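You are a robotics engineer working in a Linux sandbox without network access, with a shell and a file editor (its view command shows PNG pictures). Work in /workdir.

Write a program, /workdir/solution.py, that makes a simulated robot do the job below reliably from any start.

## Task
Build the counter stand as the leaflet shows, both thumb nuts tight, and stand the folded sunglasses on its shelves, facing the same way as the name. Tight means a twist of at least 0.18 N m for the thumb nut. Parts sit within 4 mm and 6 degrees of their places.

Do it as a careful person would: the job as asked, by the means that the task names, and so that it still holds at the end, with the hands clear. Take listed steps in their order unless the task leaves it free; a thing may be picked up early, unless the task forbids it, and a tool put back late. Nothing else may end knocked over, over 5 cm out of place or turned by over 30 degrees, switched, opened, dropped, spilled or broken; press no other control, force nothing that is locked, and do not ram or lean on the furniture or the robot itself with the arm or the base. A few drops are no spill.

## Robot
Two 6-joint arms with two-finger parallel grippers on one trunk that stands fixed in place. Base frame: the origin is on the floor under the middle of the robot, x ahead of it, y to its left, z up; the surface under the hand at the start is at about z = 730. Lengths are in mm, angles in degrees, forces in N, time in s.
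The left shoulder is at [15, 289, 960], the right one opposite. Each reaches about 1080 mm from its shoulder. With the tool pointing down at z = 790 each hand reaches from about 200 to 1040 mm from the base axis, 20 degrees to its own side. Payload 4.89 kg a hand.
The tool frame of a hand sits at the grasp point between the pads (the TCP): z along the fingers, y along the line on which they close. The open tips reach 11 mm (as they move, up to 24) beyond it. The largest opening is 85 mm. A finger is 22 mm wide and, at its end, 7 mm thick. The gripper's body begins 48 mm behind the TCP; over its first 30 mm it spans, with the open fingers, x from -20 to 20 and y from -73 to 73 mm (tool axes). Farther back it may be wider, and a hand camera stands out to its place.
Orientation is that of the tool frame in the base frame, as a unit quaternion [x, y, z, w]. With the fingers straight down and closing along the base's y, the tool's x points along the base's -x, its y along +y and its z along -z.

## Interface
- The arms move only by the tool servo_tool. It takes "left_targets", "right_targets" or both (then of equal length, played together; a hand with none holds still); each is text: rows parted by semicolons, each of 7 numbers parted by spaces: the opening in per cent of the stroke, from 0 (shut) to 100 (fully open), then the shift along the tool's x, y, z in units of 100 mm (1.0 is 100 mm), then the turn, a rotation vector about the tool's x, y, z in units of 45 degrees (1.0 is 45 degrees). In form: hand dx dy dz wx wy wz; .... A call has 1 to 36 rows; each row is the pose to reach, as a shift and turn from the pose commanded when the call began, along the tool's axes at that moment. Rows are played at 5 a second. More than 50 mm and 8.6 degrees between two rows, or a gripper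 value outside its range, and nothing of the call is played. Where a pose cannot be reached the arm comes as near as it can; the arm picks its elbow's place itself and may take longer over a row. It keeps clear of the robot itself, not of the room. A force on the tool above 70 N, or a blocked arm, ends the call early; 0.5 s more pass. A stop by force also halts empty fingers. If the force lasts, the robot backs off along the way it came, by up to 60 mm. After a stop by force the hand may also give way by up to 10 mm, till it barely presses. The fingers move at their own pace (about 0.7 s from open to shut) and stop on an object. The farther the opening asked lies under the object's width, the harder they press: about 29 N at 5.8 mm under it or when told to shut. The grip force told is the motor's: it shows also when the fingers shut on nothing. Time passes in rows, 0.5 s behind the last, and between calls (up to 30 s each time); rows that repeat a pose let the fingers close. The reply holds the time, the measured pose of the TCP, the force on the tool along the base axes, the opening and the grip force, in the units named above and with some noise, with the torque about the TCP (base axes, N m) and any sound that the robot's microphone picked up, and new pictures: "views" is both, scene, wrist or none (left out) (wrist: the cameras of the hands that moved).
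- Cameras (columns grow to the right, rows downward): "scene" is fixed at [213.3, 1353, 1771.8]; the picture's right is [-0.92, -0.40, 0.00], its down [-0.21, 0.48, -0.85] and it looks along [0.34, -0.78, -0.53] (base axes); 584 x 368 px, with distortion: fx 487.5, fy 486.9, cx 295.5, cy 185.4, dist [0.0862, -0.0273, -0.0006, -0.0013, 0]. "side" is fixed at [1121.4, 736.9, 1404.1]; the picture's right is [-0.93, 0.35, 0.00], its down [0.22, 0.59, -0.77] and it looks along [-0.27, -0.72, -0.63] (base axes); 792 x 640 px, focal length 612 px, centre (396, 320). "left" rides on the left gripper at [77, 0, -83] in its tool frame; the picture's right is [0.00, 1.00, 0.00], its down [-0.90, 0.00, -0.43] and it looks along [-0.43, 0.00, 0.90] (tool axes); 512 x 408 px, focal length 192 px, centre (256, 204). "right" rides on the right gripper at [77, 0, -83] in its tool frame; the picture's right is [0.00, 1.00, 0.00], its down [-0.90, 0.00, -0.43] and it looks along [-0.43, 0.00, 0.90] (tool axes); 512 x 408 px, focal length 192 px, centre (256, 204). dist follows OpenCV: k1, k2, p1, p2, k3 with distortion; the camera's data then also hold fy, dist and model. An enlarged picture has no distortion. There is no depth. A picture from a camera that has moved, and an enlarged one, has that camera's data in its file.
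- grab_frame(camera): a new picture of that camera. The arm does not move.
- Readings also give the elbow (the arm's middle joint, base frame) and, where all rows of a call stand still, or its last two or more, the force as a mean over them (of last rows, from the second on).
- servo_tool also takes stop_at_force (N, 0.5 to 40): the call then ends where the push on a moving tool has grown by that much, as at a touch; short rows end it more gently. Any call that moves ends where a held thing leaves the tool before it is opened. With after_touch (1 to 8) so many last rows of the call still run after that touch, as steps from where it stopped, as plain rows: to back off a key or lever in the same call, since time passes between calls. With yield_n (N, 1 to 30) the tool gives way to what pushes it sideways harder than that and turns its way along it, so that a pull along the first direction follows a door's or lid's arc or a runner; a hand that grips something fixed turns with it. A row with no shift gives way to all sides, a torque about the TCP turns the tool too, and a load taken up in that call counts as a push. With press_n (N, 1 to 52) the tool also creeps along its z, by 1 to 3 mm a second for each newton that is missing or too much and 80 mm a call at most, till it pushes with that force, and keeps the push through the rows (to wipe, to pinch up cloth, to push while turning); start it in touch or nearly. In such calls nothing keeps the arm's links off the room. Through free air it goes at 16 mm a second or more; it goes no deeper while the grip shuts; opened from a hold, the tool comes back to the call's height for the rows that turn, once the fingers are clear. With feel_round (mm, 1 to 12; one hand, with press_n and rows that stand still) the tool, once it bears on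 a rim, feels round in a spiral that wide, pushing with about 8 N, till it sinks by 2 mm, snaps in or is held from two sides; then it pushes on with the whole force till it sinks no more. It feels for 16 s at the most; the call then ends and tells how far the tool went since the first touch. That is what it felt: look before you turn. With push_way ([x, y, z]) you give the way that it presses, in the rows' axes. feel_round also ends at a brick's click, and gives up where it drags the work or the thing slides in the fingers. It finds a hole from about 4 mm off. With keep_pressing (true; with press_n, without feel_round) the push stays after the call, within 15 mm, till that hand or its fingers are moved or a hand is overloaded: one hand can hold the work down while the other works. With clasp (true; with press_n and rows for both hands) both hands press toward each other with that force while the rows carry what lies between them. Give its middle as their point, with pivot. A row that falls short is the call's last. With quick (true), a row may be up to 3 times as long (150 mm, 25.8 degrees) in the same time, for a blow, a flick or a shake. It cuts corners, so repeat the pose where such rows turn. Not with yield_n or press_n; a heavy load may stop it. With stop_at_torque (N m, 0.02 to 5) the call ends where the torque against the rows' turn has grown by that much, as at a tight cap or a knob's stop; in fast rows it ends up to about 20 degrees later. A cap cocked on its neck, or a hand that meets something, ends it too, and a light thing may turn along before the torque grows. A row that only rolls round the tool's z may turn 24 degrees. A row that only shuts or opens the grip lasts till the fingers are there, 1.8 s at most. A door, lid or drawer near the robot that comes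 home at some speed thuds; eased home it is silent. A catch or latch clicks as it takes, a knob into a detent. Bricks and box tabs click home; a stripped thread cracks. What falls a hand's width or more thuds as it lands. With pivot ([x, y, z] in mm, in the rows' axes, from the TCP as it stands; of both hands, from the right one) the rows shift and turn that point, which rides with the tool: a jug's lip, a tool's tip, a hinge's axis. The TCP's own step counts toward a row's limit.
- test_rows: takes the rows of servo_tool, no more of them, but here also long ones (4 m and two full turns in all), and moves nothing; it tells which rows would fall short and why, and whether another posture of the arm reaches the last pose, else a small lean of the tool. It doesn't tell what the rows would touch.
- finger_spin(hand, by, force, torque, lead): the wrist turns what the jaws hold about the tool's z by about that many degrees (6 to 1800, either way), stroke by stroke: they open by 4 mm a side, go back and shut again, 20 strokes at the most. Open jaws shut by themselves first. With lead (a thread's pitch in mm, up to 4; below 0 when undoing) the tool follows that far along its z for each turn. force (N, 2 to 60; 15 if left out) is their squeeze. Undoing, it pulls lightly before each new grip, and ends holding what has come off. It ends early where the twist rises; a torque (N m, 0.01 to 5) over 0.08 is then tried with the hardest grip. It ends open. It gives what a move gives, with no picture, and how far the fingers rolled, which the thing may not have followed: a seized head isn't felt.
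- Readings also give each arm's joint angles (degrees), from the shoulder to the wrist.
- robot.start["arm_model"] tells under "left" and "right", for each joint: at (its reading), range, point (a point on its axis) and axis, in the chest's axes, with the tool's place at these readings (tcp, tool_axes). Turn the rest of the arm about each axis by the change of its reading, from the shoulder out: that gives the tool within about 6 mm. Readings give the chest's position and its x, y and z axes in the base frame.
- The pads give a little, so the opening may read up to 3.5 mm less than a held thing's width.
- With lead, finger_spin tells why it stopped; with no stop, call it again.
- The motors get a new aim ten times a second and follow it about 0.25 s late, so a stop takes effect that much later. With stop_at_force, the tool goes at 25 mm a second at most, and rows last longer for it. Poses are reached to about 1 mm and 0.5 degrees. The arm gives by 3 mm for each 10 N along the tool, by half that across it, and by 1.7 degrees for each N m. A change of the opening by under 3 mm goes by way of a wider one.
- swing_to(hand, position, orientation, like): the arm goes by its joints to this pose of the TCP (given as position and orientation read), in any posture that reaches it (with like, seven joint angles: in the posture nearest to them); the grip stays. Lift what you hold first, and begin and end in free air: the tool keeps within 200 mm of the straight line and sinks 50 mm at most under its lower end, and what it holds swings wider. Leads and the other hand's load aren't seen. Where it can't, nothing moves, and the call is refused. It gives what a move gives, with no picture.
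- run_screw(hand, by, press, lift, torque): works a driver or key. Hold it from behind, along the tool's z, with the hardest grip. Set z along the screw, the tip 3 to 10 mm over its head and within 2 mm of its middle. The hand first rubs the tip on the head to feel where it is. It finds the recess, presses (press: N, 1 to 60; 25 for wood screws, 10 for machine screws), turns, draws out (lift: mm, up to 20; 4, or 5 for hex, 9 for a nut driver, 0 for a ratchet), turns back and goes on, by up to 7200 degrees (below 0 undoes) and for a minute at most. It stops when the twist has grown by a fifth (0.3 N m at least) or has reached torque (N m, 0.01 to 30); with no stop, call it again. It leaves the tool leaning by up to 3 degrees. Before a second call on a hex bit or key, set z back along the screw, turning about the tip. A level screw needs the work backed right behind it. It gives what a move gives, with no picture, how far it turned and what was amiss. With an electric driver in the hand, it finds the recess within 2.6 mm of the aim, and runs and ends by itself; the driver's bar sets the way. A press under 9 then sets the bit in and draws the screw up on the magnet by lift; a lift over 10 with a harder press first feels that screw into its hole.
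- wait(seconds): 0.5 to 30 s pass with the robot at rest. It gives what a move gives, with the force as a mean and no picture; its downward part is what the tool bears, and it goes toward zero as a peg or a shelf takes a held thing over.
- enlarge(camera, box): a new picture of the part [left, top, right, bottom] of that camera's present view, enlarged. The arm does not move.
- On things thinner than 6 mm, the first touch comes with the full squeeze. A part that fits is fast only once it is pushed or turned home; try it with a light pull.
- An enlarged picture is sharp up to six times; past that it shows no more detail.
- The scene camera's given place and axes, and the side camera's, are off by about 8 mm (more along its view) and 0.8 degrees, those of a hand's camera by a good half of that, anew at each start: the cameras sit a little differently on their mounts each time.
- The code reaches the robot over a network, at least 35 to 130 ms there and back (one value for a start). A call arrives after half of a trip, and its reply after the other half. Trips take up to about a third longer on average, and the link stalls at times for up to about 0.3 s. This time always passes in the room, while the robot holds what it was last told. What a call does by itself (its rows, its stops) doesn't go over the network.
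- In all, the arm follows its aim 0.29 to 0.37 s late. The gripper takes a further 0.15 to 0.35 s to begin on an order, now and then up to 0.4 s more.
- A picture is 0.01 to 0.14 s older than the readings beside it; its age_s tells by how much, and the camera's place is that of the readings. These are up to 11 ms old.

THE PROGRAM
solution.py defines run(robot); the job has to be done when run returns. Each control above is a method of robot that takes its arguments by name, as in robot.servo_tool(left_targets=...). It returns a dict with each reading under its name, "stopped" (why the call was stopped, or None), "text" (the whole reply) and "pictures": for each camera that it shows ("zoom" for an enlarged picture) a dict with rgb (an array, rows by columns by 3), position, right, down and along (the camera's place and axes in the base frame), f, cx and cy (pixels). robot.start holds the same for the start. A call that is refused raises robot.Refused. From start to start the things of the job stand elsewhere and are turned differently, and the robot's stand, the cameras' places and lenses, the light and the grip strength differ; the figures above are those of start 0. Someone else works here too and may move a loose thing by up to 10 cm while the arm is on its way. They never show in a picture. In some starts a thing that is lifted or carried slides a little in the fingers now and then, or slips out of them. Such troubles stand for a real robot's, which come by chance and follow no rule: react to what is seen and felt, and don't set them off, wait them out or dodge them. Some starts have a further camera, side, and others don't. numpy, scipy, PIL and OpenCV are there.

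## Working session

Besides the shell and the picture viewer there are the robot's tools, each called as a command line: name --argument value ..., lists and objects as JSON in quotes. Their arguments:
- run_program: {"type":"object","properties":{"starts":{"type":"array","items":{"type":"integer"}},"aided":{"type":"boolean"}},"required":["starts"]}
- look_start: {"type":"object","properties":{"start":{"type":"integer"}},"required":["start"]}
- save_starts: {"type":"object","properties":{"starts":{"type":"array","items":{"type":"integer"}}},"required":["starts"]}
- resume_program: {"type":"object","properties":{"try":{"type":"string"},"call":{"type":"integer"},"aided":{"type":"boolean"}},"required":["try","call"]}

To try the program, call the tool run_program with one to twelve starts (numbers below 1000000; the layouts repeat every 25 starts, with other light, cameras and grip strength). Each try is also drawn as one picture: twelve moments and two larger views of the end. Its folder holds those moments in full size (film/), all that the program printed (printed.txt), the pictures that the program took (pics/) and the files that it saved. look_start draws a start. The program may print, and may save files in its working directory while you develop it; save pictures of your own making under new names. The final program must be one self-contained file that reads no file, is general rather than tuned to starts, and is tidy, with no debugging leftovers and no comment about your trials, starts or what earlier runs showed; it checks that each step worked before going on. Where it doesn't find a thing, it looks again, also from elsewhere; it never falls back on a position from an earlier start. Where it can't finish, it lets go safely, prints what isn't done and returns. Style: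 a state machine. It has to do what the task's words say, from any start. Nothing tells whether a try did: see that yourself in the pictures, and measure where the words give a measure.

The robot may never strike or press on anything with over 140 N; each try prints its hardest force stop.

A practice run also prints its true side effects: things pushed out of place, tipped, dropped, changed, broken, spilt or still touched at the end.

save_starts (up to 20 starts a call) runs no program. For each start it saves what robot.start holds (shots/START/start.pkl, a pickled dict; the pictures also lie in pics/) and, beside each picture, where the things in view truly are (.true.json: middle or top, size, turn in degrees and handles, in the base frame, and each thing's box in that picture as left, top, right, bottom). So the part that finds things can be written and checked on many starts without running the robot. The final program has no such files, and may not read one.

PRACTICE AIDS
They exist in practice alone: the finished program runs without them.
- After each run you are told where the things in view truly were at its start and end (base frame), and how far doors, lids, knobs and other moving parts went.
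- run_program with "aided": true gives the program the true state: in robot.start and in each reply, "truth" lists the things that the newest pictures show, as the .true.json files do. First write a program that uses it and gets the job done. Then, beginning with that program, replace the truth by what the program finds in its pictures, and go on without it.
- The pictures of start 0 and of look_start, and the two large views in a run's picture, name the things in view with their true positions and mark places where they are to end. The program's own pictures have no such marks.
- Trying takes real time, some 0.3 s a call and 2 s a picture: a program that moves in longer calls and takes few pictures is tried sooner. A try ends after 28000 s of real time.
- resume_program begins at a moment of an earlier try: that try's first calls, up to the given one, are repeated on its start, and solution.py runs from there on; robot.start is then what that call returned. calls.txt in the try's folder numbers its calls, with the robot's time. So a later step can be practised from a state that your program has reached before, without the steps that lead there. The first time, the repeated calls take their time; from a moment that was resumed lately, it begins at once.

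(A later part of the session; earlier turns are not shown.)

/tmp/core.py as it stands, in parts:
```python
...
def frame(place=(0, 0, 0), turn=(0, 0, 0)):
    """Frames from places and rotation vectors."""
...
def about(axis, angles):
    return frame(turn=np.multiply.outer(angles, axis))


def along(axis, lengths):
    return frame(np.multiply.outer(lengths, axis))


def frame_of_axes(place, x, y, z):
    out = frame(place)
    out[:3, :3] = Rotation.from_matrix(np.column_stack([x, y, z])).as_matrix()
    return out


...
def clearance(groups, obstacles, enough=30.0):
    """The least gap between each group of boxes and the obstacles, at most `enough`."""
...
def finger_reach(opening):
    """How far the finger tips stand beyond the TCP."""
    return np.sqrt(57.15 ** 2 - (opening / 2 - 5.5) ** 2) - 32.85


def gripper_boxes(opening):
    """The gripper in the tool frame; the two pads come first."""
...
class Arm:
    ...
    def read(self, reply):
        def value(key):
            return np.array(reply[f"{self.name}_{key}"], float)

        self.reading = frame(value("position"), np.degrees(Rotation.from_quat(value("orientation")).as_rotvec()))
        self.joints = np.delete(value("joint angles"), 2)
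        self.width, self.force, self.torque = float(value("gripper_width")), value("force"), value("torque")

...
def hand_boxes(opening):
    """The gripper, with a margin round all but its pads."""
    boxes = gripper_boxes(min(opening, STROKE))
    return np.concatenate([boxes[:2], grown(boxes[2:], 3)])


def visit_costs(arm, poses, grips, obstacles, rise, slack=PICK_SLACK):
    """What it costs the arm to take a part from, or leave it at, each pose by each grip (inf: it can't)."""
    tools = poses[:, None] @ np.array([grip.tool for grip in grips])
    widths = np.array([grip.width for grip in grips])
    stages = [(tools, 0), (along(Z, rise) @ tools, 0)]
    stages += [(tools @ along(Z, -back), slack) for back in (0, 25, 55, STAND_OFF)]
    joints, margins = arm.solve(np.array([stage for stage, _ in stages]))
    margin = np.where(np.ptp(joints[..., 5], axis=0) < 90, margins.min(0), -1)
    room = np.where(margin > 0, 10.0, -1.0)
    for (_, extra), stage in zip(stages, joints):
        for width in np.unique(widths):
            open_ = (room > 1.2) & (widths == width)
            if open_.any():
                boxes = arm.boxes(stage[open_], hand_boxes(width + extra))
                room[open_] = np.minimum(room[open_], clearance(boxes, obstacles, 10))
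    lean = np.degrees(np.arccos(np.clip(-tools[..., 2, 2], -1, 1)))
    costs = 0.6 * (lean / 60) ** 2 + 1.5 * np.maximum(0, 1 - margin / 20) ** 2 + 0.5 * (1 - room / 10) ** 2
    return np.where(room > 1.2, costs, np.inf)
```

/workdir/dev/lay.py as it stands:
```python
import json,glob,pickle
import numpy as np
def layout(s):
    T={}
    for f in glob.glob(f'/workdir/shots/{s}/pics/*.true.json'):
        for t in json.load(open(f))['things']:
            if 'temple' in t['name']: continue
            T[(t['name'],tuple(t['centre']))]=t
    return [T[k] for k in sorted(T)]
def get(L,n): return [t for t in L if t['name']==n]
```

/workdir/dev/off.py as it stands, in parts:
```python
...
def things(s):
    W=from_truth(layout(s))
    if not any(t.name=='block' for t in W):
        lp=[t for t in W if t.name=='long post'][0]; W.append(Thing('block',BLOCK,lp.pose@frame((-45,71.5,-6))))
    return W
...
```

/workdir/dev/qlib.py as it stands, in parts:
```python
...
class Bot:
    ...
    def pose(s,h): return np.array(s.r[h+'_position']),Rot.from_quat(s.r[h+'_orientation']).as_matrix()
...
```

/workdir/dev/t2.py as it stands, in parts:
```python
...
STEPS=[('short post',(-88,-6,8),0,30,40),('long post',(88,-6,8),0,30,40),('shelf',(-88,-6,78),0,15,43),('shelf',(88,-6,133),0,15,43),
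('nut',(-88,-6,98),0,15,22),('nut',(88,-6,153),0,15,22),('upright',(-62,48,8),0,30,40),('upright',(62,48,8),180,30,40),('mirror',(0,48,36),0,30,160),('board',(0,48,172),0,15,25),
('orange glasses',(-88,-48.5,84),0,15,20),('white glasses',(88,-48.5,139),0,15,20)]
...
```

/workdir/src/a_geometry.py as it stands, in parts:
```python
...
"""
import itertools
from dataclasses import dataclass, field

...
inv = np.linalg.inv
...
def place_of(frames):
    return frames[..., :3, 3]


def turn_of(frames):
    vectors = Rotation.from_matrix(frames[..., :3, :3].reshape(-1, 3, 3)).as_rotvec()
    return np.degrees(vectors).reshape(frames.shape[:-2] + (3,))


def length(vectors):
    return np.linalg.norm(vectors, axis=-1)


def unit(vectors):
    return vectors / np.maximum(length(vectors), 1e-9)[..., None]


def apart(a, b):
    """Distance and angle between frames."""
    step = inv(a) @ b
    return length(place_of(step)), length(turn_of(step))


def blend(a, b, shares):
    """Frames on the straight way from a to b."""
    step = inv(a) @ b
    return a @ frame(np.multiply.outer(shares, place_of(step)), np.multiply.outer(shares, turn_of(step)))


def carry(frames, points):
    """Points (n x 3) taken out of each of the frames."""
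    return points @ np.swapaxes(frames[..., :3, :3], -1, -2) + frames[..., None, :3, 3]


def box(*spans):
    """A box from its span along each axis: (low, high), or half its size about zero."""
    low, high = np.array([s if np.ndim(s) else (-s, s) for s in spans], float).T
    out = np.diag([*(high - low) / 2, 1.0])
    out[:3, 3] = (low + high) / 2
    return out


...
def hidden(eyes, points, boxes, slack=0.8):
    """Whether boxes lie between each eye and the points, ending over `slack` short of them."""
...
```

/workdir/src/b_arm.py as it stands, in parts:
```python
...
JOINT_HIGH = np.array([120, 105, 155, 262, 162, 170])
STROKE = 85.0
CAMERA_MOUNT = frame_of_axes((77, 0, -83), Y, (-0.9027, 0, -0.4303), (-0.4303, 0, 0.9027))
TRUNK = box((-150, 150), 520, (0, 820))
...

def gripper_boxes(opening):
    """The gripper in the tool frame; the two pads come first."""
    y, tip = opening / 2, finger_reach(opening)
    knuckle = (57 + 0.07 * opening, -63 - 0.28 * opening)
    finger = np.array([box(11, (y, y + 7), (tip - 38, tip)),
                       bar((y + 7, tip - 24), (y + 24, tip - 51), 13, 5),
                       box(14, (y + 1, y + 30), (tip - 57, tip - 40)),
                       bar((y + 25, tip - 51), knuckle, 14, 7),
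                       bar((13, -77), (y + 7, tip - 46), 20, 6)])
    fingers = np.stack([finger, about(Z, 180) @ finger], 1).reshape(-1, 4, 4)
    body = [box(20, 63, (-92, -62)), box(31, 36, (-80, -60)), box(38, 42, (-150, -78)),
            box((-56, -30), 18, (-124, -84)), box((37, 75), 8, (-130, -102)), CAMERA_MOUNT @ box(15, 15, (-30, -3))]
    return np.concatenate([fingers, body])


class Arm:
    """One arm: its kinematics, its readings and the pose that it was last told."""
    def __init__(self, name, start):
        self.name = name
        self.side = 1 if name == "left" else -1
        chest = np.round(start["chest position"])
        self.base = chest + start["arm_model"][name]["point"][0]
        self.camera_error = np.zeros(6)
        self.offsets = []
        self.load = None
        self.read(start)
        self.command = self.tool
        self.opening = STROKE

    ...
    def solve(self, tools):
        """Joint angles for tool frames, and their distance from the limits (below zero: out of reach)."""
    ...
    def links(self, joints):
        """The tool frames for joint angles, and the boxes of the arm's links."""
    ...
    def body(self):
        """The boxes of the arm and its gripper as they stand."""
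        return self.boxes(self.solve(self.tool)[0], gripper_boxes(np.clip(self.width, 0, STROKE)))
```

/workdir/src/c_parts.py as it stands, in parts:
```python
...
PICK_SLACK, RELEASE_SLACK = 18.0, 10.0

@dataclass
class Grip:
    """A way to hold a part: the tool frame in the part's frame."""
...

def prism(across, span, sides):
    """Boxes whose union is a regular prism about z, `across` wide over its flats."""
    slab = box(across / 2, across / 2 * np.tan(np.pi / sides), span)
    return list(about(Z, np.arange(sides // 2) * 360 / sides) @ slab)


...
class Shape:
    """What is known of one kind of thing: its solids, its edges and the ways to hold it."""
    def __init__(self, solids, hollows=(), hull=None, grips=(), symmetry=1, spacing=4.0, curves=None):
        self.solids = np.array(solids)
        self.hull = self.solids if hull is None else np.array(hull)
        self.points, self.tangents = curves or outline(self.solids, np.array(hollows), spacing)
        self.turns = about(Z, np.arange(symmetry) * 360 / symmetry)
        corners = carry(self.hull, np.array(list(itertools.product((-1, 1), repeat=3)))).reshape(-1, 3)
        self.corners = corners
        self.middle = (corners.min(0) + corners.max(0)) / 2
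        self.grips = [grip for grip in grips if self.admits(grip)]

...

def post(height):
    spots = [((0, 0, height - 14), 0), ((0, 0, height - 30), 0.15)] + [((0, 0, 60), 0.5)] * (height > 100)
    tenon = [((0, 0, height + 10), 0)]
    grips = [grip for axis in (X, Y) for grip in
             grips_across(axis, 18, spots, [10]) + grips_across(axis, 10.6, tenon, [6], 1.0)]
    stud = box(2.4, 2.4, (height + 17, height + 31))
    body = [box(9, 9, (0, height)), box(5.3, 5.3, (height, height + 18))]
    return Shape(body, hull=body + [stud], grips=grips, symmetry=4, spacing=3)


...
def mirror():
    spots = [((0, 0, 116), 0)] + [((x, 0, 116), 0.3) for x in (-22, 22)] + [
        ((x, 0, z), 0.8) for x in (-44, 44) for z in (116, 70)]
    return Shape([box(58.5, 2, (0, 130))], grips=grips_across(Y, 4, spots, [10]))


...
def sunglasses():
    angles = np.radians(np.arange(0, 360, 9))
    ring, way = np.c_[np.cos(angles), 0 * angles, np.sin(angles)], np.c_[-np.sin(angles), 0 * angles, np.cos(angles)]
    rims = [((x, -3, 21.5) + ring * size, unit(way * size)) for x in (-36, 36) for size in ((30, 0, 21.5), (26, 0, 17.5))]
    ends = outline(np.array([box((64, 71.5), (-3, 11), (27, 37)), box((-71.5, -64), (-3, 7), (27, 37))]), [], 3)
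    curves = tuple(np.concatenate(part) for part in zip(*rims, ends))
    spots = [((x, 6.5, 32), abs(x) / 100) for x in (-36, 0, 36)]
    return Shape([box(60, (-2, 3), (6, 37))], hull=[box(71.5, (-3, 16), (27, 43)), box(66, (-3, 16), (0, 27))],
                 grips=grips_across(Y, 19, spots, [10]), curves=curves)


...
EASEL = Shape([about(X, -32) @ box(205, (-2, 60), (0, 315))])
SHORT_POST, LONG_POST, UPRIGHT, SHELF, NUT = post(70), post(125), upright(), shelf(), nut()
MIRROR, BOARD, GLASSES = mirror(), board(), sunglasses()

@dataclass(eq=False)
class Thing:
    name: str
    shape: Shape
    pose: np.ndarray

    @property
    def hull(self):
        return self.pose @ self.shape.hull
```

```bash
cd /workdir && python3 - <<'E'
s=open('src/c_parts.py').read()
a=s.index('@dataclass\nclass Grip'); b=s.index('def prism')
s=s[:a]+'''@dataclass(eq=False)
class Grip:
    """A way to hold a part: the tool frame in the part's frame."""
    tool: np.ndarray
    width: float
    cost: float = 0.0
    spot: tuple = (0, 0, 0)
    askew: bool = False


def grips_across(axis, width, spots, bites, cost=0.0, leans=range(-180, 180, 15)):
    """Grips that close along `axis` on the spots (place, cost), with the tips `bites` past them."""
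    start = frame_of_axes((0, 0, 0), np.cross(axis, -Z), axis, -Z)
    turns = (start @ about(Y, list(leans))[:, None] @ about(Z, [0, 180])).reshape(-1, 4, 4)
    return [Grip(tool, width, cost + extra + 0.04 * (max(bites) - bite), spot)
            for spot, extra in spots for bite in bites
            for tool in frame(spot) @ turns @ along(Z, bite - finger_reach(width))]


'''+s[b:]
a=s.index('        self.grips = [grip for'); b=s.index('def post')
s=s[:a]+'''        self.grips = [grip for width in sorted({grip.width for grip in grips})
                      for grip in self.admitted([grip for grip in grips if grip.width == width], width)]

    def admitted(self, grips, width):
        """The grips at which nothing but the pads meets the part."""
        tools = tools_of(grips)[:, None]
        opened = np.concatenate(along(Z, [0, -20])[:, None] @ gripper_boxes(min(width + PICK_SLACK, STROKE)))
        free = clearance(tools @ opened, self.hull, 2) > 1
        free &= clearance(tools @ gripper_boxes(width)[2:], self.hull, 2) > 0.5
        return list(itertools.compress(grips, free))


'''+s[b:]
s=s.replace('''def prism(''','''def tools_of(grips):
    return np.array([grip.tool for grip in grips]).reshape(-1, 4, 4)


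def prism(''')
s=s.replace('''    return Shape([box(58.5, 2, (0, 130))], grips=grips_across(Y, 4, spots, [10]))''','''    rim = [((x, 0, 124), 0.6) for x in (-32, 32)]
    grips = grips_across(Y, 4, spots, [10]) + grips_across(Y, 4, rim, [7], leans=range(-70, 71, 5))
    return Shape([box(58.5, 2, (0, 130))], grips=grips, symmetry=2)''')
s=s.replace("for x in (-36, 0, 36)]\n    return Shape([box(60","for x in (-54, -36, 0, 36, 54)]\n    return Shape([box(60")
open('src/c_parts.py','w').write(s)
E
cd dev; sed -i 's/0,30,160)/0,25,156)/' t2.py; python3 t2.py 'range(25)' | grep -o -E '^[0-9]+ |\[(mirror|white|upright)[^]]*\]|import.*' | tr '\n' ' '
```

```text
import 1.7 0  1  2  3  [mirror pk L pl R] 4  [white glasses pk  pl R] 5  [mirror pk L pl R] 6  7  [mirror pk L pl R] 8  [mirror pk LR pl R] 9  10  11  12  13  [mirror pk L pl R] 14  15  [mirror pk LR pl ] 16  17  [upright pk LR pl R] [mirror pk L pl R] 18  [mirror pk  pl R] 19  20  [mirror pk L pl R] 21  [mirror pk L pl R] 22  23  [mirror pk L pl R] 24  [mirror pk L pl LR] 
```

```bash
cd /workdir && python3 - <<'E'
s=open('src/c_parts.py').read()
s=s.replace('''    spot: tuple = (0, 0, 0)
    askew: bool = False
''','''    spot: tuple = (0, 0, 0)
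    slack: float = PICK_SLACK
    askew: bool = False

    def opening(self, releasing=False):
        slack = min(self.slack, RELEASE_SLACK) if releasing and not self.askew else self.slack
        return min(self.width + slack, STROKE)
''')
s=s.replace('''        self.grips = [grip for width in sorted({grip.width for grip in grips})
                      for grip in self.admitted([grip for grip in grips if grip.width == width], width)]

    def admitted(self, grips, width):
        """The grips at which nothing but the pads meets the part."""
        tools = tools_of(grips)[:, None]
        opened = np.concatenate(along(Z, [0, -20])[:, None] @ gripper_boxes(min(width + PICK_SLACK, STROKE)))
        free = clearance(tools @ opened, self.hull, 2) > 1
        free &= clearance(tools @ gripper_boxes(width)[2:], self.hull, 2) > 0.5
        return list(itertools.compress(grips, free))
''','''        self.grips = self.admitted(grips)

    def admitted(self, grips):
        """The grips at which nothing but the pads meets the part."""
        if not grips:
            return []
        opened = np.array([gripper_boxes(grip.opening()) for grip in grips])
        shut = np.array([gripper_boxes(grip.width)[2:] for grip in grips])
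        boxes = np.concatenate([opened, along(Z, -20) @ opened, shut], 1)
        return list(itertools.compress(grips, clearance(tools_of(grips)[:, None] @ boxes, self.hull, 2) > 0.5))
''')
s=s.replace('''    return Shape([box(60, (-2, 3), (6, 37))], hull=[box(71.5, (-3, 16), (27, 43)), box(66, (-3, 16), (0, 27))],
                 grips=grips_across(Y, 19, spots, [10]), curves=curves)''','''    grips = grips_across(Y, 19, spots, [10])
    grips += [replace(grip, slack=8, cost=grip.cost + 0.8) for grip in grips]
    return Shape([box(60, (-2, 3), (6, 37))], hull=[box(71.5, (-3, 16), (27, 43)), box(66, (-3, 16), (0, 27))],
                 grips=grips, curves=curves)''')
s+='''@dataclass
class Step:
    """One part going to its seat (in the foot's frame), from `entry` above it."""
    name: str
    seat: np.ndarray
    entry: float
    flat: bool = False


STEPS = [Step("short post", frame((-88, -6, 8)), 28), Step("long post", frame((88, -6, 8)), 28),
         Step("shelf", frame((-88, -6, 78)), 31, True), Step("shelf", frame((88, -6, 133)), 31, True),
         Step("nut", frame((-88, -6, 98)), 11, True), Step("nut", frame((88, -6, 153)), 11, True),
         Step("upright", frame((-62, 48, 8)), 28), Step("upright", frame((62, 48, 8), 180 * Z), 28),
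         Step("mirror", frame((0, 48, 36)), 150), Step("board", frame((0, 48, 172)), 14, True),
         Step("orange glasses", frame((-88, -48.5, 84)), 6, True),
         Step("white glasses", frame((88, -48.5, 139)), 6, True)]


'''
open('src/c_parts.py','w').write(s)
s=open('src/a_geometry.py').read()
s=s.replace("import itertools\nfrom dataclasses import dataclass, field","import functools\nimport itertools\nfrom dataclasses import dataclass, replace")
open('src/a_geometry.py','w').write(s)
s=open('src/b_arm.py').read()
s=s.replace("def gripper_boxes(","@functools.cache\ndef gripper_boxes(")
s=s.replace("        self.load = None\n","        self.load = self.grip = None\n")
s=s.replace("gripper_boxes(np.clip(self.width, 0, STROKE))","gripper_boxes(min(round(self.width), STROKE))")
open('src/b_arm.py','w').write(s)
E
cat > src/e_plan.py <<'E'
# ---------------------------------------------------------------------------- planning

STAND_OFF = 85.0
HOVER = 7.0


class Trouble(Exception):
    """Something did not go as planned."""


def grown(boxes, margin):
    out = boxes.copy()
    out[..., :3, :3] *= 1 + margin / np.linalg.norm(boxes[..., :3, :3], axis=-2, keepdims=True)
    return out


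@functools.cache
def hand_boxes(opening):
    """The gripper, with a margin round all but its pads."""
    boxes = gripper_boxes(opening)
    return np.concatenate([boxes[:2], grown(boxes[2:], 3)])


def hands_of(grips, opened=False, releasing=False):
    return np.array([hand_boxes(grip.opening(releasing) if opened else grip.width) for grip in grips])


def visit_costs(arm, poses, grips, obstacles, rise, releasing=False):
    """What it costs the arm to take a part from, or leave it at, each pose by each grip (inf: it can't)."""
    tools = poses[:, None] @ tools_of(grips)
    shut, opened = hands_of(grips), hands_of(grips, True, releasing)
    stages = [(tools, shut), (along(Z, rise) @ tools, shut)]
    stages += [(tools @ along(Z, -back), opened) for back in (0, 25, 55, STAND_OFF)]
    joints, margins = arm.solve(np.array([stage for stage, _ in stages]))
    margin = np.where(np.ptp(joints[..., 5], axis=0) < 90, margins.min(0), -1)
    room = np.where(margin > 0, 10.0, -1.0)
    for (_, hands), stage in zip(stages, joints):
        live = np.nonzero(room > 1.2)
        if len(live[0]):
            room[live] = np.minimum(room[live], clearance(arm.boxes(stage[live], hands[live[1]]), obstacles, 10))
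    lean = np.degrees(np.arccos(np.clip(-tools[..., 2, 2], -1, 1)))
    costs = 0.6 * (lean / 60) ** 2 + 1.5 * np.maximum(0, 1 - margin / 20) ** 2 + 0.5 * (1 - room / 10) ** 2
    return np.where(room > 1.2, costs, np.inf)


def joint_path(arm, corners, spacing=10.0):
    """Joint angles along straight legs in joint space, about `spacing` of hand travel apart."""
    path = [corners[:1]]
    for start, end in zip(corners, corners[1:]):
        travel = np.radians(np.abs(end - start)) @ (900, 900, 550, 350, 300, 150)
        path.append(np.linspace(start, end, int(travel / spacing / 2) + 2)[1:])
    return np.concatenate(path)


def route(arm, start, goal, hand, obstacles, table):
    """A free way in joint space, and the room along it: out into free air, across, and in again."""
    low_things = np.concatenate([obstacles, [box((500, 1500), 1200, (0, table + 45))]])

    def ways_out(joints, wanted):
        tool = arm.links(joints)[0]
        inward = unit((arm.base - place_of(tool)) * (1, 1, 0))
        shifts = np.array([up * Z + back * inward for up in (0, 30, 70, 120, 180, 250) for back in (0, 30, 80, 160)])
        ends, margins = arm.solve(np.concatenate([frame(shifts) @ tool, tool @ along(Z, [-50, -110])]))
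        costs = np.r_[length(shifts), 50, 110]
        usable = (margins > -2) & (np.abs(ends[:, 5] - joints[5]) < 90)
        usable[usable] = clearance(arm.boxes(ends[usable], hand), low_things, wanted) >= wanted
        least = min(clearance(arm.boxes(joints, hand), obstacles, wanted) - 2, wanted - 2)
        return [(cost, end) for cost, end in zip(costs[usable], ends[usable])
                if clearance(arm.boxes(joint_path(arm, np.array([joints, end])), hand), obstacles, wanted).min() > least]

    def free(corners, wanted):
        path = joint_path(arm, np.array(corners), 20)
        return clearance(arm.boxes(path, hand), low_things, wanted).min() > wanted - 3

    for wanted in (35, 18, 8):
        pairs = sorted(itertools.product(ways_out(start, wanted), ways_out(goal, wanted)), key=lambda p: p[0][0] + p[1][0])
        trials = [[first, last] for (_, first), (_, last) in pairs[:100:3] + pairs[100::12]]
        trials += [[first, (first + last) / 2 + (0, -up, bend, bend - up, 0, 0), last]
                   for up, bend in ((15, 0), (30, 10), (45, 35)) for (_, first), (_, last) in pairs[::max(1, len(pairs) // 6)]]
        for corners in trials:
            if (np.array(corners) < JOINT_HIGH + 2).all() and free(corners, wanted):
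                path = joint_path(arm, np.array([start, *corners, goal]), 4)
                return path, clearance(arm.boxes(path, hand), obstacles, 35)
    raise Trouble(f"the {arm.name} arm finds no free way")


def viewpoints(arm, target, points, obstacles, screens, slants, distances, prefer=None):
    """Tool frames from which the arm's camera sees the points round `target`, the best first."""
    options = np.array(list(itertools.product(range(0, 360, 20), slants, distances, range(0, 360, 45))), float)
    heading, slant, distance, roll = options.T
    rays = frame(target) @ about(Z, heading) @ about(Y, 180 - slant)
    cameras = rays @ along(Z, -distance) @ about(Z, roll) @ about(X, -12)
    tools = cameras @ inv(CAMERA_MOUNT)
    joints, margins = arm.solve(tools)
    live = (margins > 6) & (tools[:, 2, 2] < 0.1)
    live[live] = clearance(arm.boxes(joints[live], hand_boxes(STROKE)), obstacles, 40) >= 40
    tools, joints, eyes = tools[live], joints[live], place_of(cameras[live])
    spots, index = np.unique(eyes.round(1), axis=0, return_inverse=True)
    unseen = hidden(spots, points, screens, 3).mean(1)[index]
    costs = 6 * unseen + np.abs(joints - arm.joints).max(1) / 200 + np.maximum(0, 1 - margins[live] / 25)
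    costs += (distance[live] - distances[0]) / 300 + np.abs(slant[live] - slants[0]) / 50
    if prefer:
        costs += prefer(unit(target - eyes))
    return tools[np.argsort(costs)]


@dataclass
class Plan:
    """How a part gets on: who holds it and how, and to which pose it goes for what."""
    cost: float
    arm: Arm
    grip: Grip
    action: str
    pose: np.ndarray
    next_grip: Grip = None


def cheapest(grips, costs, count):
    order = [i for i in np.argsort(costs)[:count] if np.isfinite(costs[i])]
    return [grips[i] for i in order], costs[order]


def spread(grips, costs, count):
    """Cheap grips that differ from one another."""
    grips, costs = cheapest(grips, costs, len(grips))
    tools, chosen = tools_of(grips), []
    handicap = np.zeros(len(grips))
    for _ in range(min(count, len(grips))):
        chosen.append(np.argmin(costs + handicap))
        distance, angle = apart(tools[chosen[-1]], tools)
        handicap = np.maximum(handicap, 1.5 * np.exp(-distance / 40 - angle / 30))
        handicap[chosen] = np.inf
    return [grips[i] for i in chosen], costs[chosen]


class Planner:
    """Finds the way of one thing to its seat: straight, from hand to hand, or by way of the table."""

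    def __init__(self, cell, thing, step):
        self.cell, self.thing, self.step, self.shape = cell, thing, step, thing.shape
        self.obstacles = cell.obstacles(thing)
        self.seats = cell.foot.pose @ step.seat @ self.shape.turns
        if self.shape is MIRROR:
            self.seats = np.concatenate(along(Z, [0, 8, 16, 24, 32])[:, None] @ self.seats)
        self.drops = self.seats[:, 2, 3] - self.seats[0, 2, 3]

    def seating(self, arm, grips):
        """The cost of seating the thing by each grip, and the seat that goes with it."""
        costs = np.concatenate([
            visit_costs(arm, self.seats[self.drops == drop], grips, self.obstacles, self.step.entry + HOVER - drop, True)
            + drop / 3 for drop in np.unique(self.drops)])
        costs[:, [grip.askew for grip in grips]] = np.inf
        return costs.min(0) + [grip.cost for grip in grips], self.seats[costs.argmin(0)]

    @functools.cached_property
    def endings(self):
        """For each arm, good grips by which it can seat the thing, with their costs."""
        return {arm: spread(self.shape.grips, self.seating(arm, self.shape.grips)[0], 24) for arm in self.cell.arms}

    def picks(self, grips):
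        if self.shape is NUT:
            grips = [replace(grip, tool=turn @ grip.tool) for turn in self.shape.turns for grip in grips]
        costs = {arm: visit_costs(arm, self.thing.pose[None], grips, self.obstacles, self.cell.rise(self.thing))[0]
                 for arm in self.cell.arms}
        return {arm: cheapest(grips, costs[arm], len(grips)) for arm in costs if np.isfinite(costs[arm]).any()}

    def askew_grips(self):
        """Grips turned off the part's faces, for what is too far away to take squarely."""
        grips = []
        for grip in self.shape.grips:
            closing = (self.thing.pose @ grip.tool)[:3, 1]
            axes = [Z] + [unit(np.cross(Z, closing))] * (self.shape is BOARD)
            if (self.thing.pose @ grip.tool)[2, 2] < -0.4:
                for axis, angle in itertools.product(axes, (-32, -22, -12, 12, 22, 32)):
                    turn = frame(grip.spot, self.thing.pose[:3, :3].T @ axis * angle) @ frame(np.negative(grip.spot))
                    grips.append(replace(grip, tool=turn @ grip.tool, slack=16 + abs(angle) * 0.9, askew=True,
                                         cost=min(grip.cost, 0.6) + abs(angle) / 15))
        return self.shape.admitted(grips)

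    def from_table(self):
        plan = self.onward(self.picks(self.shape.grips))
        if (plan is None or plan.cost > 6) and self.step.flat:
            plan = min(filter(None, [plan, self.by_table(self.picks(self.askew_grips()))]), key=lambda p: p.cost, default=None)
        return plan

    def onward(self, holds):
        """The best plan from any of the holds: {arm: (grips, costs so far)}."""
        plans = []
        for arm, (grips, costs) in holds.items():
            ends, seats = self.seating(arm, grips)
            best = np.argmin(costs + ends)
            if np.isfinite(ends[best]):
                plans.append(Plan(costs[best] + ends[best], arm, grips[best], "seat", seats[best]))
        if min((plan.cost for plan in plans), default=np.inf) > 3:
            plans += filter(None, [self.by_table(holds) if self.step.flat else self.by_hand(holds)])
        return min(plans, key=lambda plan: plan.cost, default=None)

    def by_table(self, holds):
        spots = self.cell.free_spots(self.thing)
        if not len(spots) or not holds:
            return None
        onward = np.full(len(spots), np.inf)
        for arm, (grips, costs) in self.endings.items():
            if grips:
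                onward = np.minimum(onward, (visit_costs(arm, spots, grips, self.obstacles, 20) + costs).min(1))
        plans = []
        for arm, (grips, costs) in holds.items():
            grips, costs = spread(grips, costs + [min(grip.cost, 0.6 + 3 * grip.askew) for grip in grips], 12)
            total = visit_costs(arm, spots, grips, self.obstacles, 20, True) + costs + onward[:, None] + 1.5
            spot, grip = np.unravel_index(total.argmin(), total.shape)
            if np.isfinite(total.min()):
                plans.append(Plan(total.min(), arm, grips[grip], "put down", spots[spot]))
        return min(plans, key=lambda plan: plan.cost, default=None)

    def by_hand(self, holds):
        def sweep(grips):
            opened = hands_of(grips, True)
            return tools_of(grips)[:, None] @ np.concatenate([along(Z, -back) @ opened for back in (0, 25, 55)], 1)

        pairs = []
        for giver, (grips, costs) in holds.items():
            taker = self.cell.other(giver)
            grips, costs = spread(grips, costs + [grip.cost / 2 for grip in grips], 60)
            shut, swept = tools_of(grips)[:, None] @ hands_of(grips), sweep(grips)
            for end, end_cost in zip(*self.endings[taker]):
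                room = np.minimum(clearance(shut, sweep([end])[0], 15),
                                  clearance(swept, end.tool @ hand_boxes(end.width), 15))
                pairs += [(cost + end_cost + 2 * (1 - gap / 15) ** 2, giver, grip, end)
                          for cost, gap, grip in zip(costs, room, grips) if gap > 4]
        places = [(x, y, self.cell.table + z) for x, z in ((560, 230), (680, 300)) for y in (-120, 0, 120)]
        poses = (frame(places)[:, None] @ about(Z, np.arange(0, 360, 20)) @ frame(-self.shape.middle)).reshape(-1, 4, 4)
        poses = poses[clearance(poses[:, None] @ self.shape.hull, self.obstacles, 50) >= 50]
        plans = []
        for cost, giver, grip, end in sorted(pairs, key=lambda pair: pair[0])[:80:2]:
            taker = self.cell.other(giver)
            costs = (visit_costs(giver, poses, [grip], self.obstacles, 0) + visit_costs(taker, poses, [end], self.obstacles, 0))[:, 0]
            for index in np.argsort(costs)[:min(4, np.isfinite(costs).sum())]:
                backs = along(Z, [0, -STAND_OFF])
                first, second = (arm.boxes(arm.solve(poses[index] @ hold.tool @ backs)[0], hand_boxes(hold.opening()))
                                 for arm, hold in ((giver, grip), (taker, end)))
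                if min(clearance(a[:, :6], np.concatenate(b), 40).min() for a, b in ((first, second), (second, first))) >= 40:
                    plans.append(Plan(cost + costs[index] / 2 + 1.5, giver, grip, "hand over", poses[index], end))
                    break
            if len(plans) >= 5:
                break
        return min(plans, key=lambda plan: plan.cost, default=None)


E
cat > src/f_cell.py <<'E'
# ---------------------------------------------------------------------------- the robot in its cell

STRAIGHT_DOWN = about(Y, 180)


class Cell:
    """The robot, what it knows of the things round it, and its basic moves."""

    def __init__(self, robot):
        self.robot = robot
        self.arms = [Arm("left", robot.start), Arm("right", robot.start)]
        self.table = 730.0
        self.things = []
        self.table_outline = None

    def named(self, name):
        return [thing for thing in self.things if thing.name == name]

    @property
    def foot(self):
        return self.named("foot")[0]

    def other(self, arm):
        return self.arms[arm is self.arms[0]]

    def obstacles(self, *without):
        room = [box((450, 1600), 1200, (self.table - 100, self.table)), TRUNK]
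        return np.concatenate([room] + [thing.hull for thing in self.things if thing not in without])

    def rise(self, thing):
        """How far a thing must be lifted straight up to come free."""
        return 26.0 if thing.name in ("short post", "long post", "upright", "mirror") else 15.0

    def free_spots(self, thing, count=120):
        """Poses on the table at which the thing can be put down with room round it."""
        grid = [(x, y, self.table) for x in range(640, 900, 30) for y in range(-560, 500, 30)]
        grid = [p for p in grid if cv2.pointPolygonTest(self.table_outline, p[:2], True) > 30]
        poses = (frame(grid)[:, None] @ about(Z, np.arange(0, 360, 20)) @ frame(-thing.shape.middle * (1, 1, 0))).reshape(-1, 4, 4)
        bounds = box(*zip(thing.shape.corners.min(0), thing.shape.corners.max(0)))
        room = clearance(poses[:, None] @ bounds, self.obstacles(thing)[2:], 70)
        order = np.argsort(-room + 0.05 * np.abs(poses[:, 0, 3] - 740) + np.random.default_rng(0).uniform(0, 20, len(poses)))
        return poses[order[room[order] > 20][:count]]

    def call(self, control, **arguments):
        reply = getattr(self.robot, control)(**arguments)
        for arm in self.arms:
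            if f"{arm.name}_position" in reply:
                arm.read(reply)
                if arm.load:
                    arm.load.pose = arm.tool @ inv(arm.grip.tool)
        return reply

    def play(self, arm, tools, opening=None, **options):
        """Plays tool frames as rows. Tells why the arm stopped early, if it did."""
        if opening is not None:
            arm.opening = opening
        while len(tools):
            steps = inv(arm.command) @ tools
            wide = np.nonzero(length(turn_of(steps)) > 160)[0]
            count = min([36, len(tools), *wide[:1]])
            rows = np.column_stack([np.full(count, arm.opening / STROKE * 100),
                                    place_of(steps[:count]) / 100, turn_of(steps[:count]) / 45])
            text = "; ".join(" ".join(f"{value:.6f}" for value in row) for row in rows)
            stopped = self.call("servo_tool", **{f"{arm.name}_targets": text}, **options)["stopped"]
            if stopped or "press_n" in options:
                arm.command = arm.tool
                return stopped
            arm.command, tools = tools[count - 1], tools[count:]
        return None

    def glide(self, arm, tool, step=25.0, **options):
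        """A straight move."""
        distance, angle = apart(arm.command, tool)
        count = int(max(distance / step, angle / 6)) + 1
        return self.play(arm, blend(arm.command, tool, np.arange(1, count + 1) / count), **options)

    def grip(self, arm, opening):
        self.play(arm, arm.command[None], opening)

    def settle(self, arm, tool, within=0.4, tries=4):
        """Goes to a tool frame close by in free air, and trims the pose till it reads right."""
        for _ in range(tries):
            arm.command = blend(arm.command, arm.tool, 0.7)
            if self.glide(arm, tool, 12):
                raise Trouble(f"the {arm.name} hand met something")
            distance, angle = apart(arm.tool, tool)
            if distance < within and angle < within * 0.7:
                break

    def travel(self, arm, tool, opening=None):
        """Takes the arm, and what it holds, through free air to a tool frame."""
        start, goal = arm.solve(arm.command)[0], arm.solve(tool)[0]
        if arm.load:
            hand = np.concatenate([hand_boxes(arm.grip.width), inv(arm.grip.tool) @ arm.load.shape.hull])
        else:
            hand = hand_boxes(arm.opening)
            hand = hand if opening is None else np.concatenate([hand, hand_boxes(opening)])
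        obstacles = np.concatenate([self.obstacles(arm.load), grown(self.other(arm).body(), 5)])
        path, room = route(arm, start, goal, hand, obstacles, self.table)
        tools = arm.links(path)[0]
        distance, angle = apart(tools[:-1], tools[1:])
        pace = np.clip(np.minimum(room[:-1], room[1:]) / 30, 0.3, 1)
        effort = np.r_[0, np.cumsum(np.maximum(distance / 46, angle / 8) / pace + 1e-6)]
        marks = np.linspace(0, effort[-1], int(effort[-1]) + 2)[1:]
        rows = arm.links(np.column_stack([np.interp(marks, effort, joint) for joint in path.T]))[0]
        stopped = self.play(arm, np.concatenate([rows, [tool]]), opening)
        missed = apart(arm.tool, tool)[0]
        arm.command = blend(arm.command, arm.tool, 0.6 if missed < 6 else 1)
        if stopped or missed > 12:
            raise Trouble(f"the {arm.name} arm did not arrive: {stopped}")

    def park(self, arm):
        home = frame((arm.base[0] + 380, arm.base[1] + 60 * arm.side, self.table + 330)) @ STRAIGHT_DOWN
        if apart(arm.tool, home)[0] > 20:
            self.travel(arm, home, STROKE)


E
cat > dev/t3.py <<'E'
from off import *
class FR:
    def __init__(s,st): s.start=st
def mkcell(s):
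    c=Cell(FR(start(s))); c.things=things(s)
    pts=np.concatenate([carry(t.pose,t.shape.corners) for t in c.things])[:,:2].astype(np.float32)
    c.table_outline=cv2.convexHull(pts)
    c.things.append(Thing('easel',EASEL,frame((1020,265,730),(0,0,-92))))
    return c
if __name__=='__main__':
  for s in eval(sys.argv[1]):
    c=mkcell(s); left=list(c.things); out=[]; t0=time.time()
    for st in STEPS:
        ps=[(Planner(c,th,st).from_table(),th) for th in left if th.name==st.name]
        p,th=min(ps,key=lambda x:x[0].cost if x[0] else 999)
        left.remove(th)
        out.append('%s%s%s%.1f'%(p.arm.name[0].upper(),{'seat':'','put down':'-put','hand over':'-hand'}[p.action],'*'*p.grip.askew,p.cost) if p else '[%s NONE]'%st.name)
        th.pose=c.foot.pose@st.seat
    print(s,' '.join(out),'%.1fs'%(time.time()-t0),flush=True)
E
cd dev; (python3 t3.py 'range(0,25,2)' > /tmp/o1 & python3 t3.py 'range(1,25,2)' >/tmp/o2; wait); sort -n /tmp/o1 /tmp/o2
```

```text
0 R0.1 L0.1 R0.1 R0.8 R0.2 R0.4 L0.2 L0.2 L1.3 R-put*4.7 R0.4 R0.4 6.5s
import 1.6
import 1.8
1 L0.7 L0.1 R0.1 R0.3 R0.4 R0.4 L0.3 L0.1 L0.4 R-put2.9 R1.3 R1.9 5.0s
2 R0.1 L0.0 R0.1 R1.0 R0.2 R0.4 L0.3 L0.0 L0.1 R0.5 R0.7 R1.3 4.3s
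3 L0.1 R0.3 R0.3 R-put2.4 R0.4 R0.3 L0.4 R0.7 L-hand3.2 R-put2.6 L0.4 R0.4 9.5s
4 L0.2 R0.1 R0.1 R2.4 R0.2 R0.4 R0.3 L1.9 L2.0 R-put*4.3 R0.4 R-put2.8 8.7s
5 L0.1 R0.1 R0.3 R1.3 R0.4 R0.4 L0.4 R0.4 L-hand2.9 R-put4.0 L0.4 R0.4 11.5s
6 L0.1 R0.0 R0.3 R0.1 R0.4 R0.2 R0.7 R0.1 R2.1 R-put2.5 R0.4 R0.4 8.2s
7 L0.0 L0.1 R0.3 R0.1 R0.4 R0.4 L0.2 L0.4 L-hand3.5 R-put*4.1 L0.4 R0.4 10.2s
8 L0.1 R0.1 R0.5 R0.4 R0.4 R0.5 L0.2 R0.3 L-hand3.7 R-put3.6 L0.4 R0.4 8.0s
9 L0.3 L0.1 R0.1 R-put4.0 R0.2 R0.4 L0.2 L0.1 L0.4 R-put*5.1 R0.4 R0.7 5.8s
10 L0.0 L0.1 R0.1 R-put*2.7 R0.4 R0.2 L0.1 L0.3 L0.4 R-put*3.5 L0.6 R0.4 8.3s
11 L0.0 L0.1 R0.1 R-put2.9 L0.2 R0.2 L0.1 L0.3 L0.4 R-put2.1 R0.4 R0.4 10.0s
12 L0.0 L0.1 R0.4 R0.6 L0.4 R0.4 L0.2 L0.4 L1.4 R-put*6.1 L0.4 R0.4 5.0s
13 L0.0 R0.2 R0.3 R0.6 R0.4 R0.2 L0.4 R0.8 L-hand4.3 R-put3.3 L0.4 R0.4 12.0s
14 L0.1 L0.1 R0.3 [shelf NONE] R0.2 R0.4 L0.1 L0.0 L0.1 R-put*3.5 R0.4 R1.0 6.5s
15 L0.1 R0.1 R0.3 R0.3 R0.4 R0.4 L0.5 R0.4 L12.8 R-put4.1 L0.4 R0.4 5.3s
16 L0.0 L0.1 R0.6 R-put2.4 L0.4 R0.2 L0.2 L0.2 L2.7 R-put*5.8 L0.4 L0.6 6.7s
17 R0.3 R0.0 R1.4 R0.5 R0.9 R0.2 L-hand3.0 R1.1 L-hand2.2 R-put*5.2 R1.0 R0.4 10.7s
18 L0.1 R0.3 R0.3 R-put2.6 R0.4 R0.2 L0.4 L1.1 [mirror NONE] R0.4 L0.4 R0.4 6.5s
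19 L0.1 L0.1 [shelf NONE] [shelf NONE] L0.2 R0.2 L0.1 L0.2 L1.1 R0.4 L0.8 R0.4 5.7s
20 L0.1 L0.1 R0.3 L-put3.3 L0.2 R0.2 L0.2 L0.4 L-hand3.6 R-put*3.4 L0.4 R0.4 11.3s
21 L0.1 R0.3 R0.5 R-put2.4 R0.4 R0.2 L0.4 L0.8 L-hand3.7 R1.1 L0.4 R0.4 10.7s
22 L0.7 L0.1 R0.6 R-put*3.8 R0.2 L0.4 L0.3 L0.1 L0.4 R1.0 R0.4 L1.4 7.2s
23 L0.1 R0.1 R0.1 R0.3 R0.2 R0.4 L0.4 R0.3 L-hand2.2 R0.8 R0.4 L1.5 10.3s
24 L0.1 L0.1 R0.2 R0.1 L0.2 R0.2 L0.1 L0.3 L-hand9.3 R-put*5.8 R1.0 R0.4 7.8s
```

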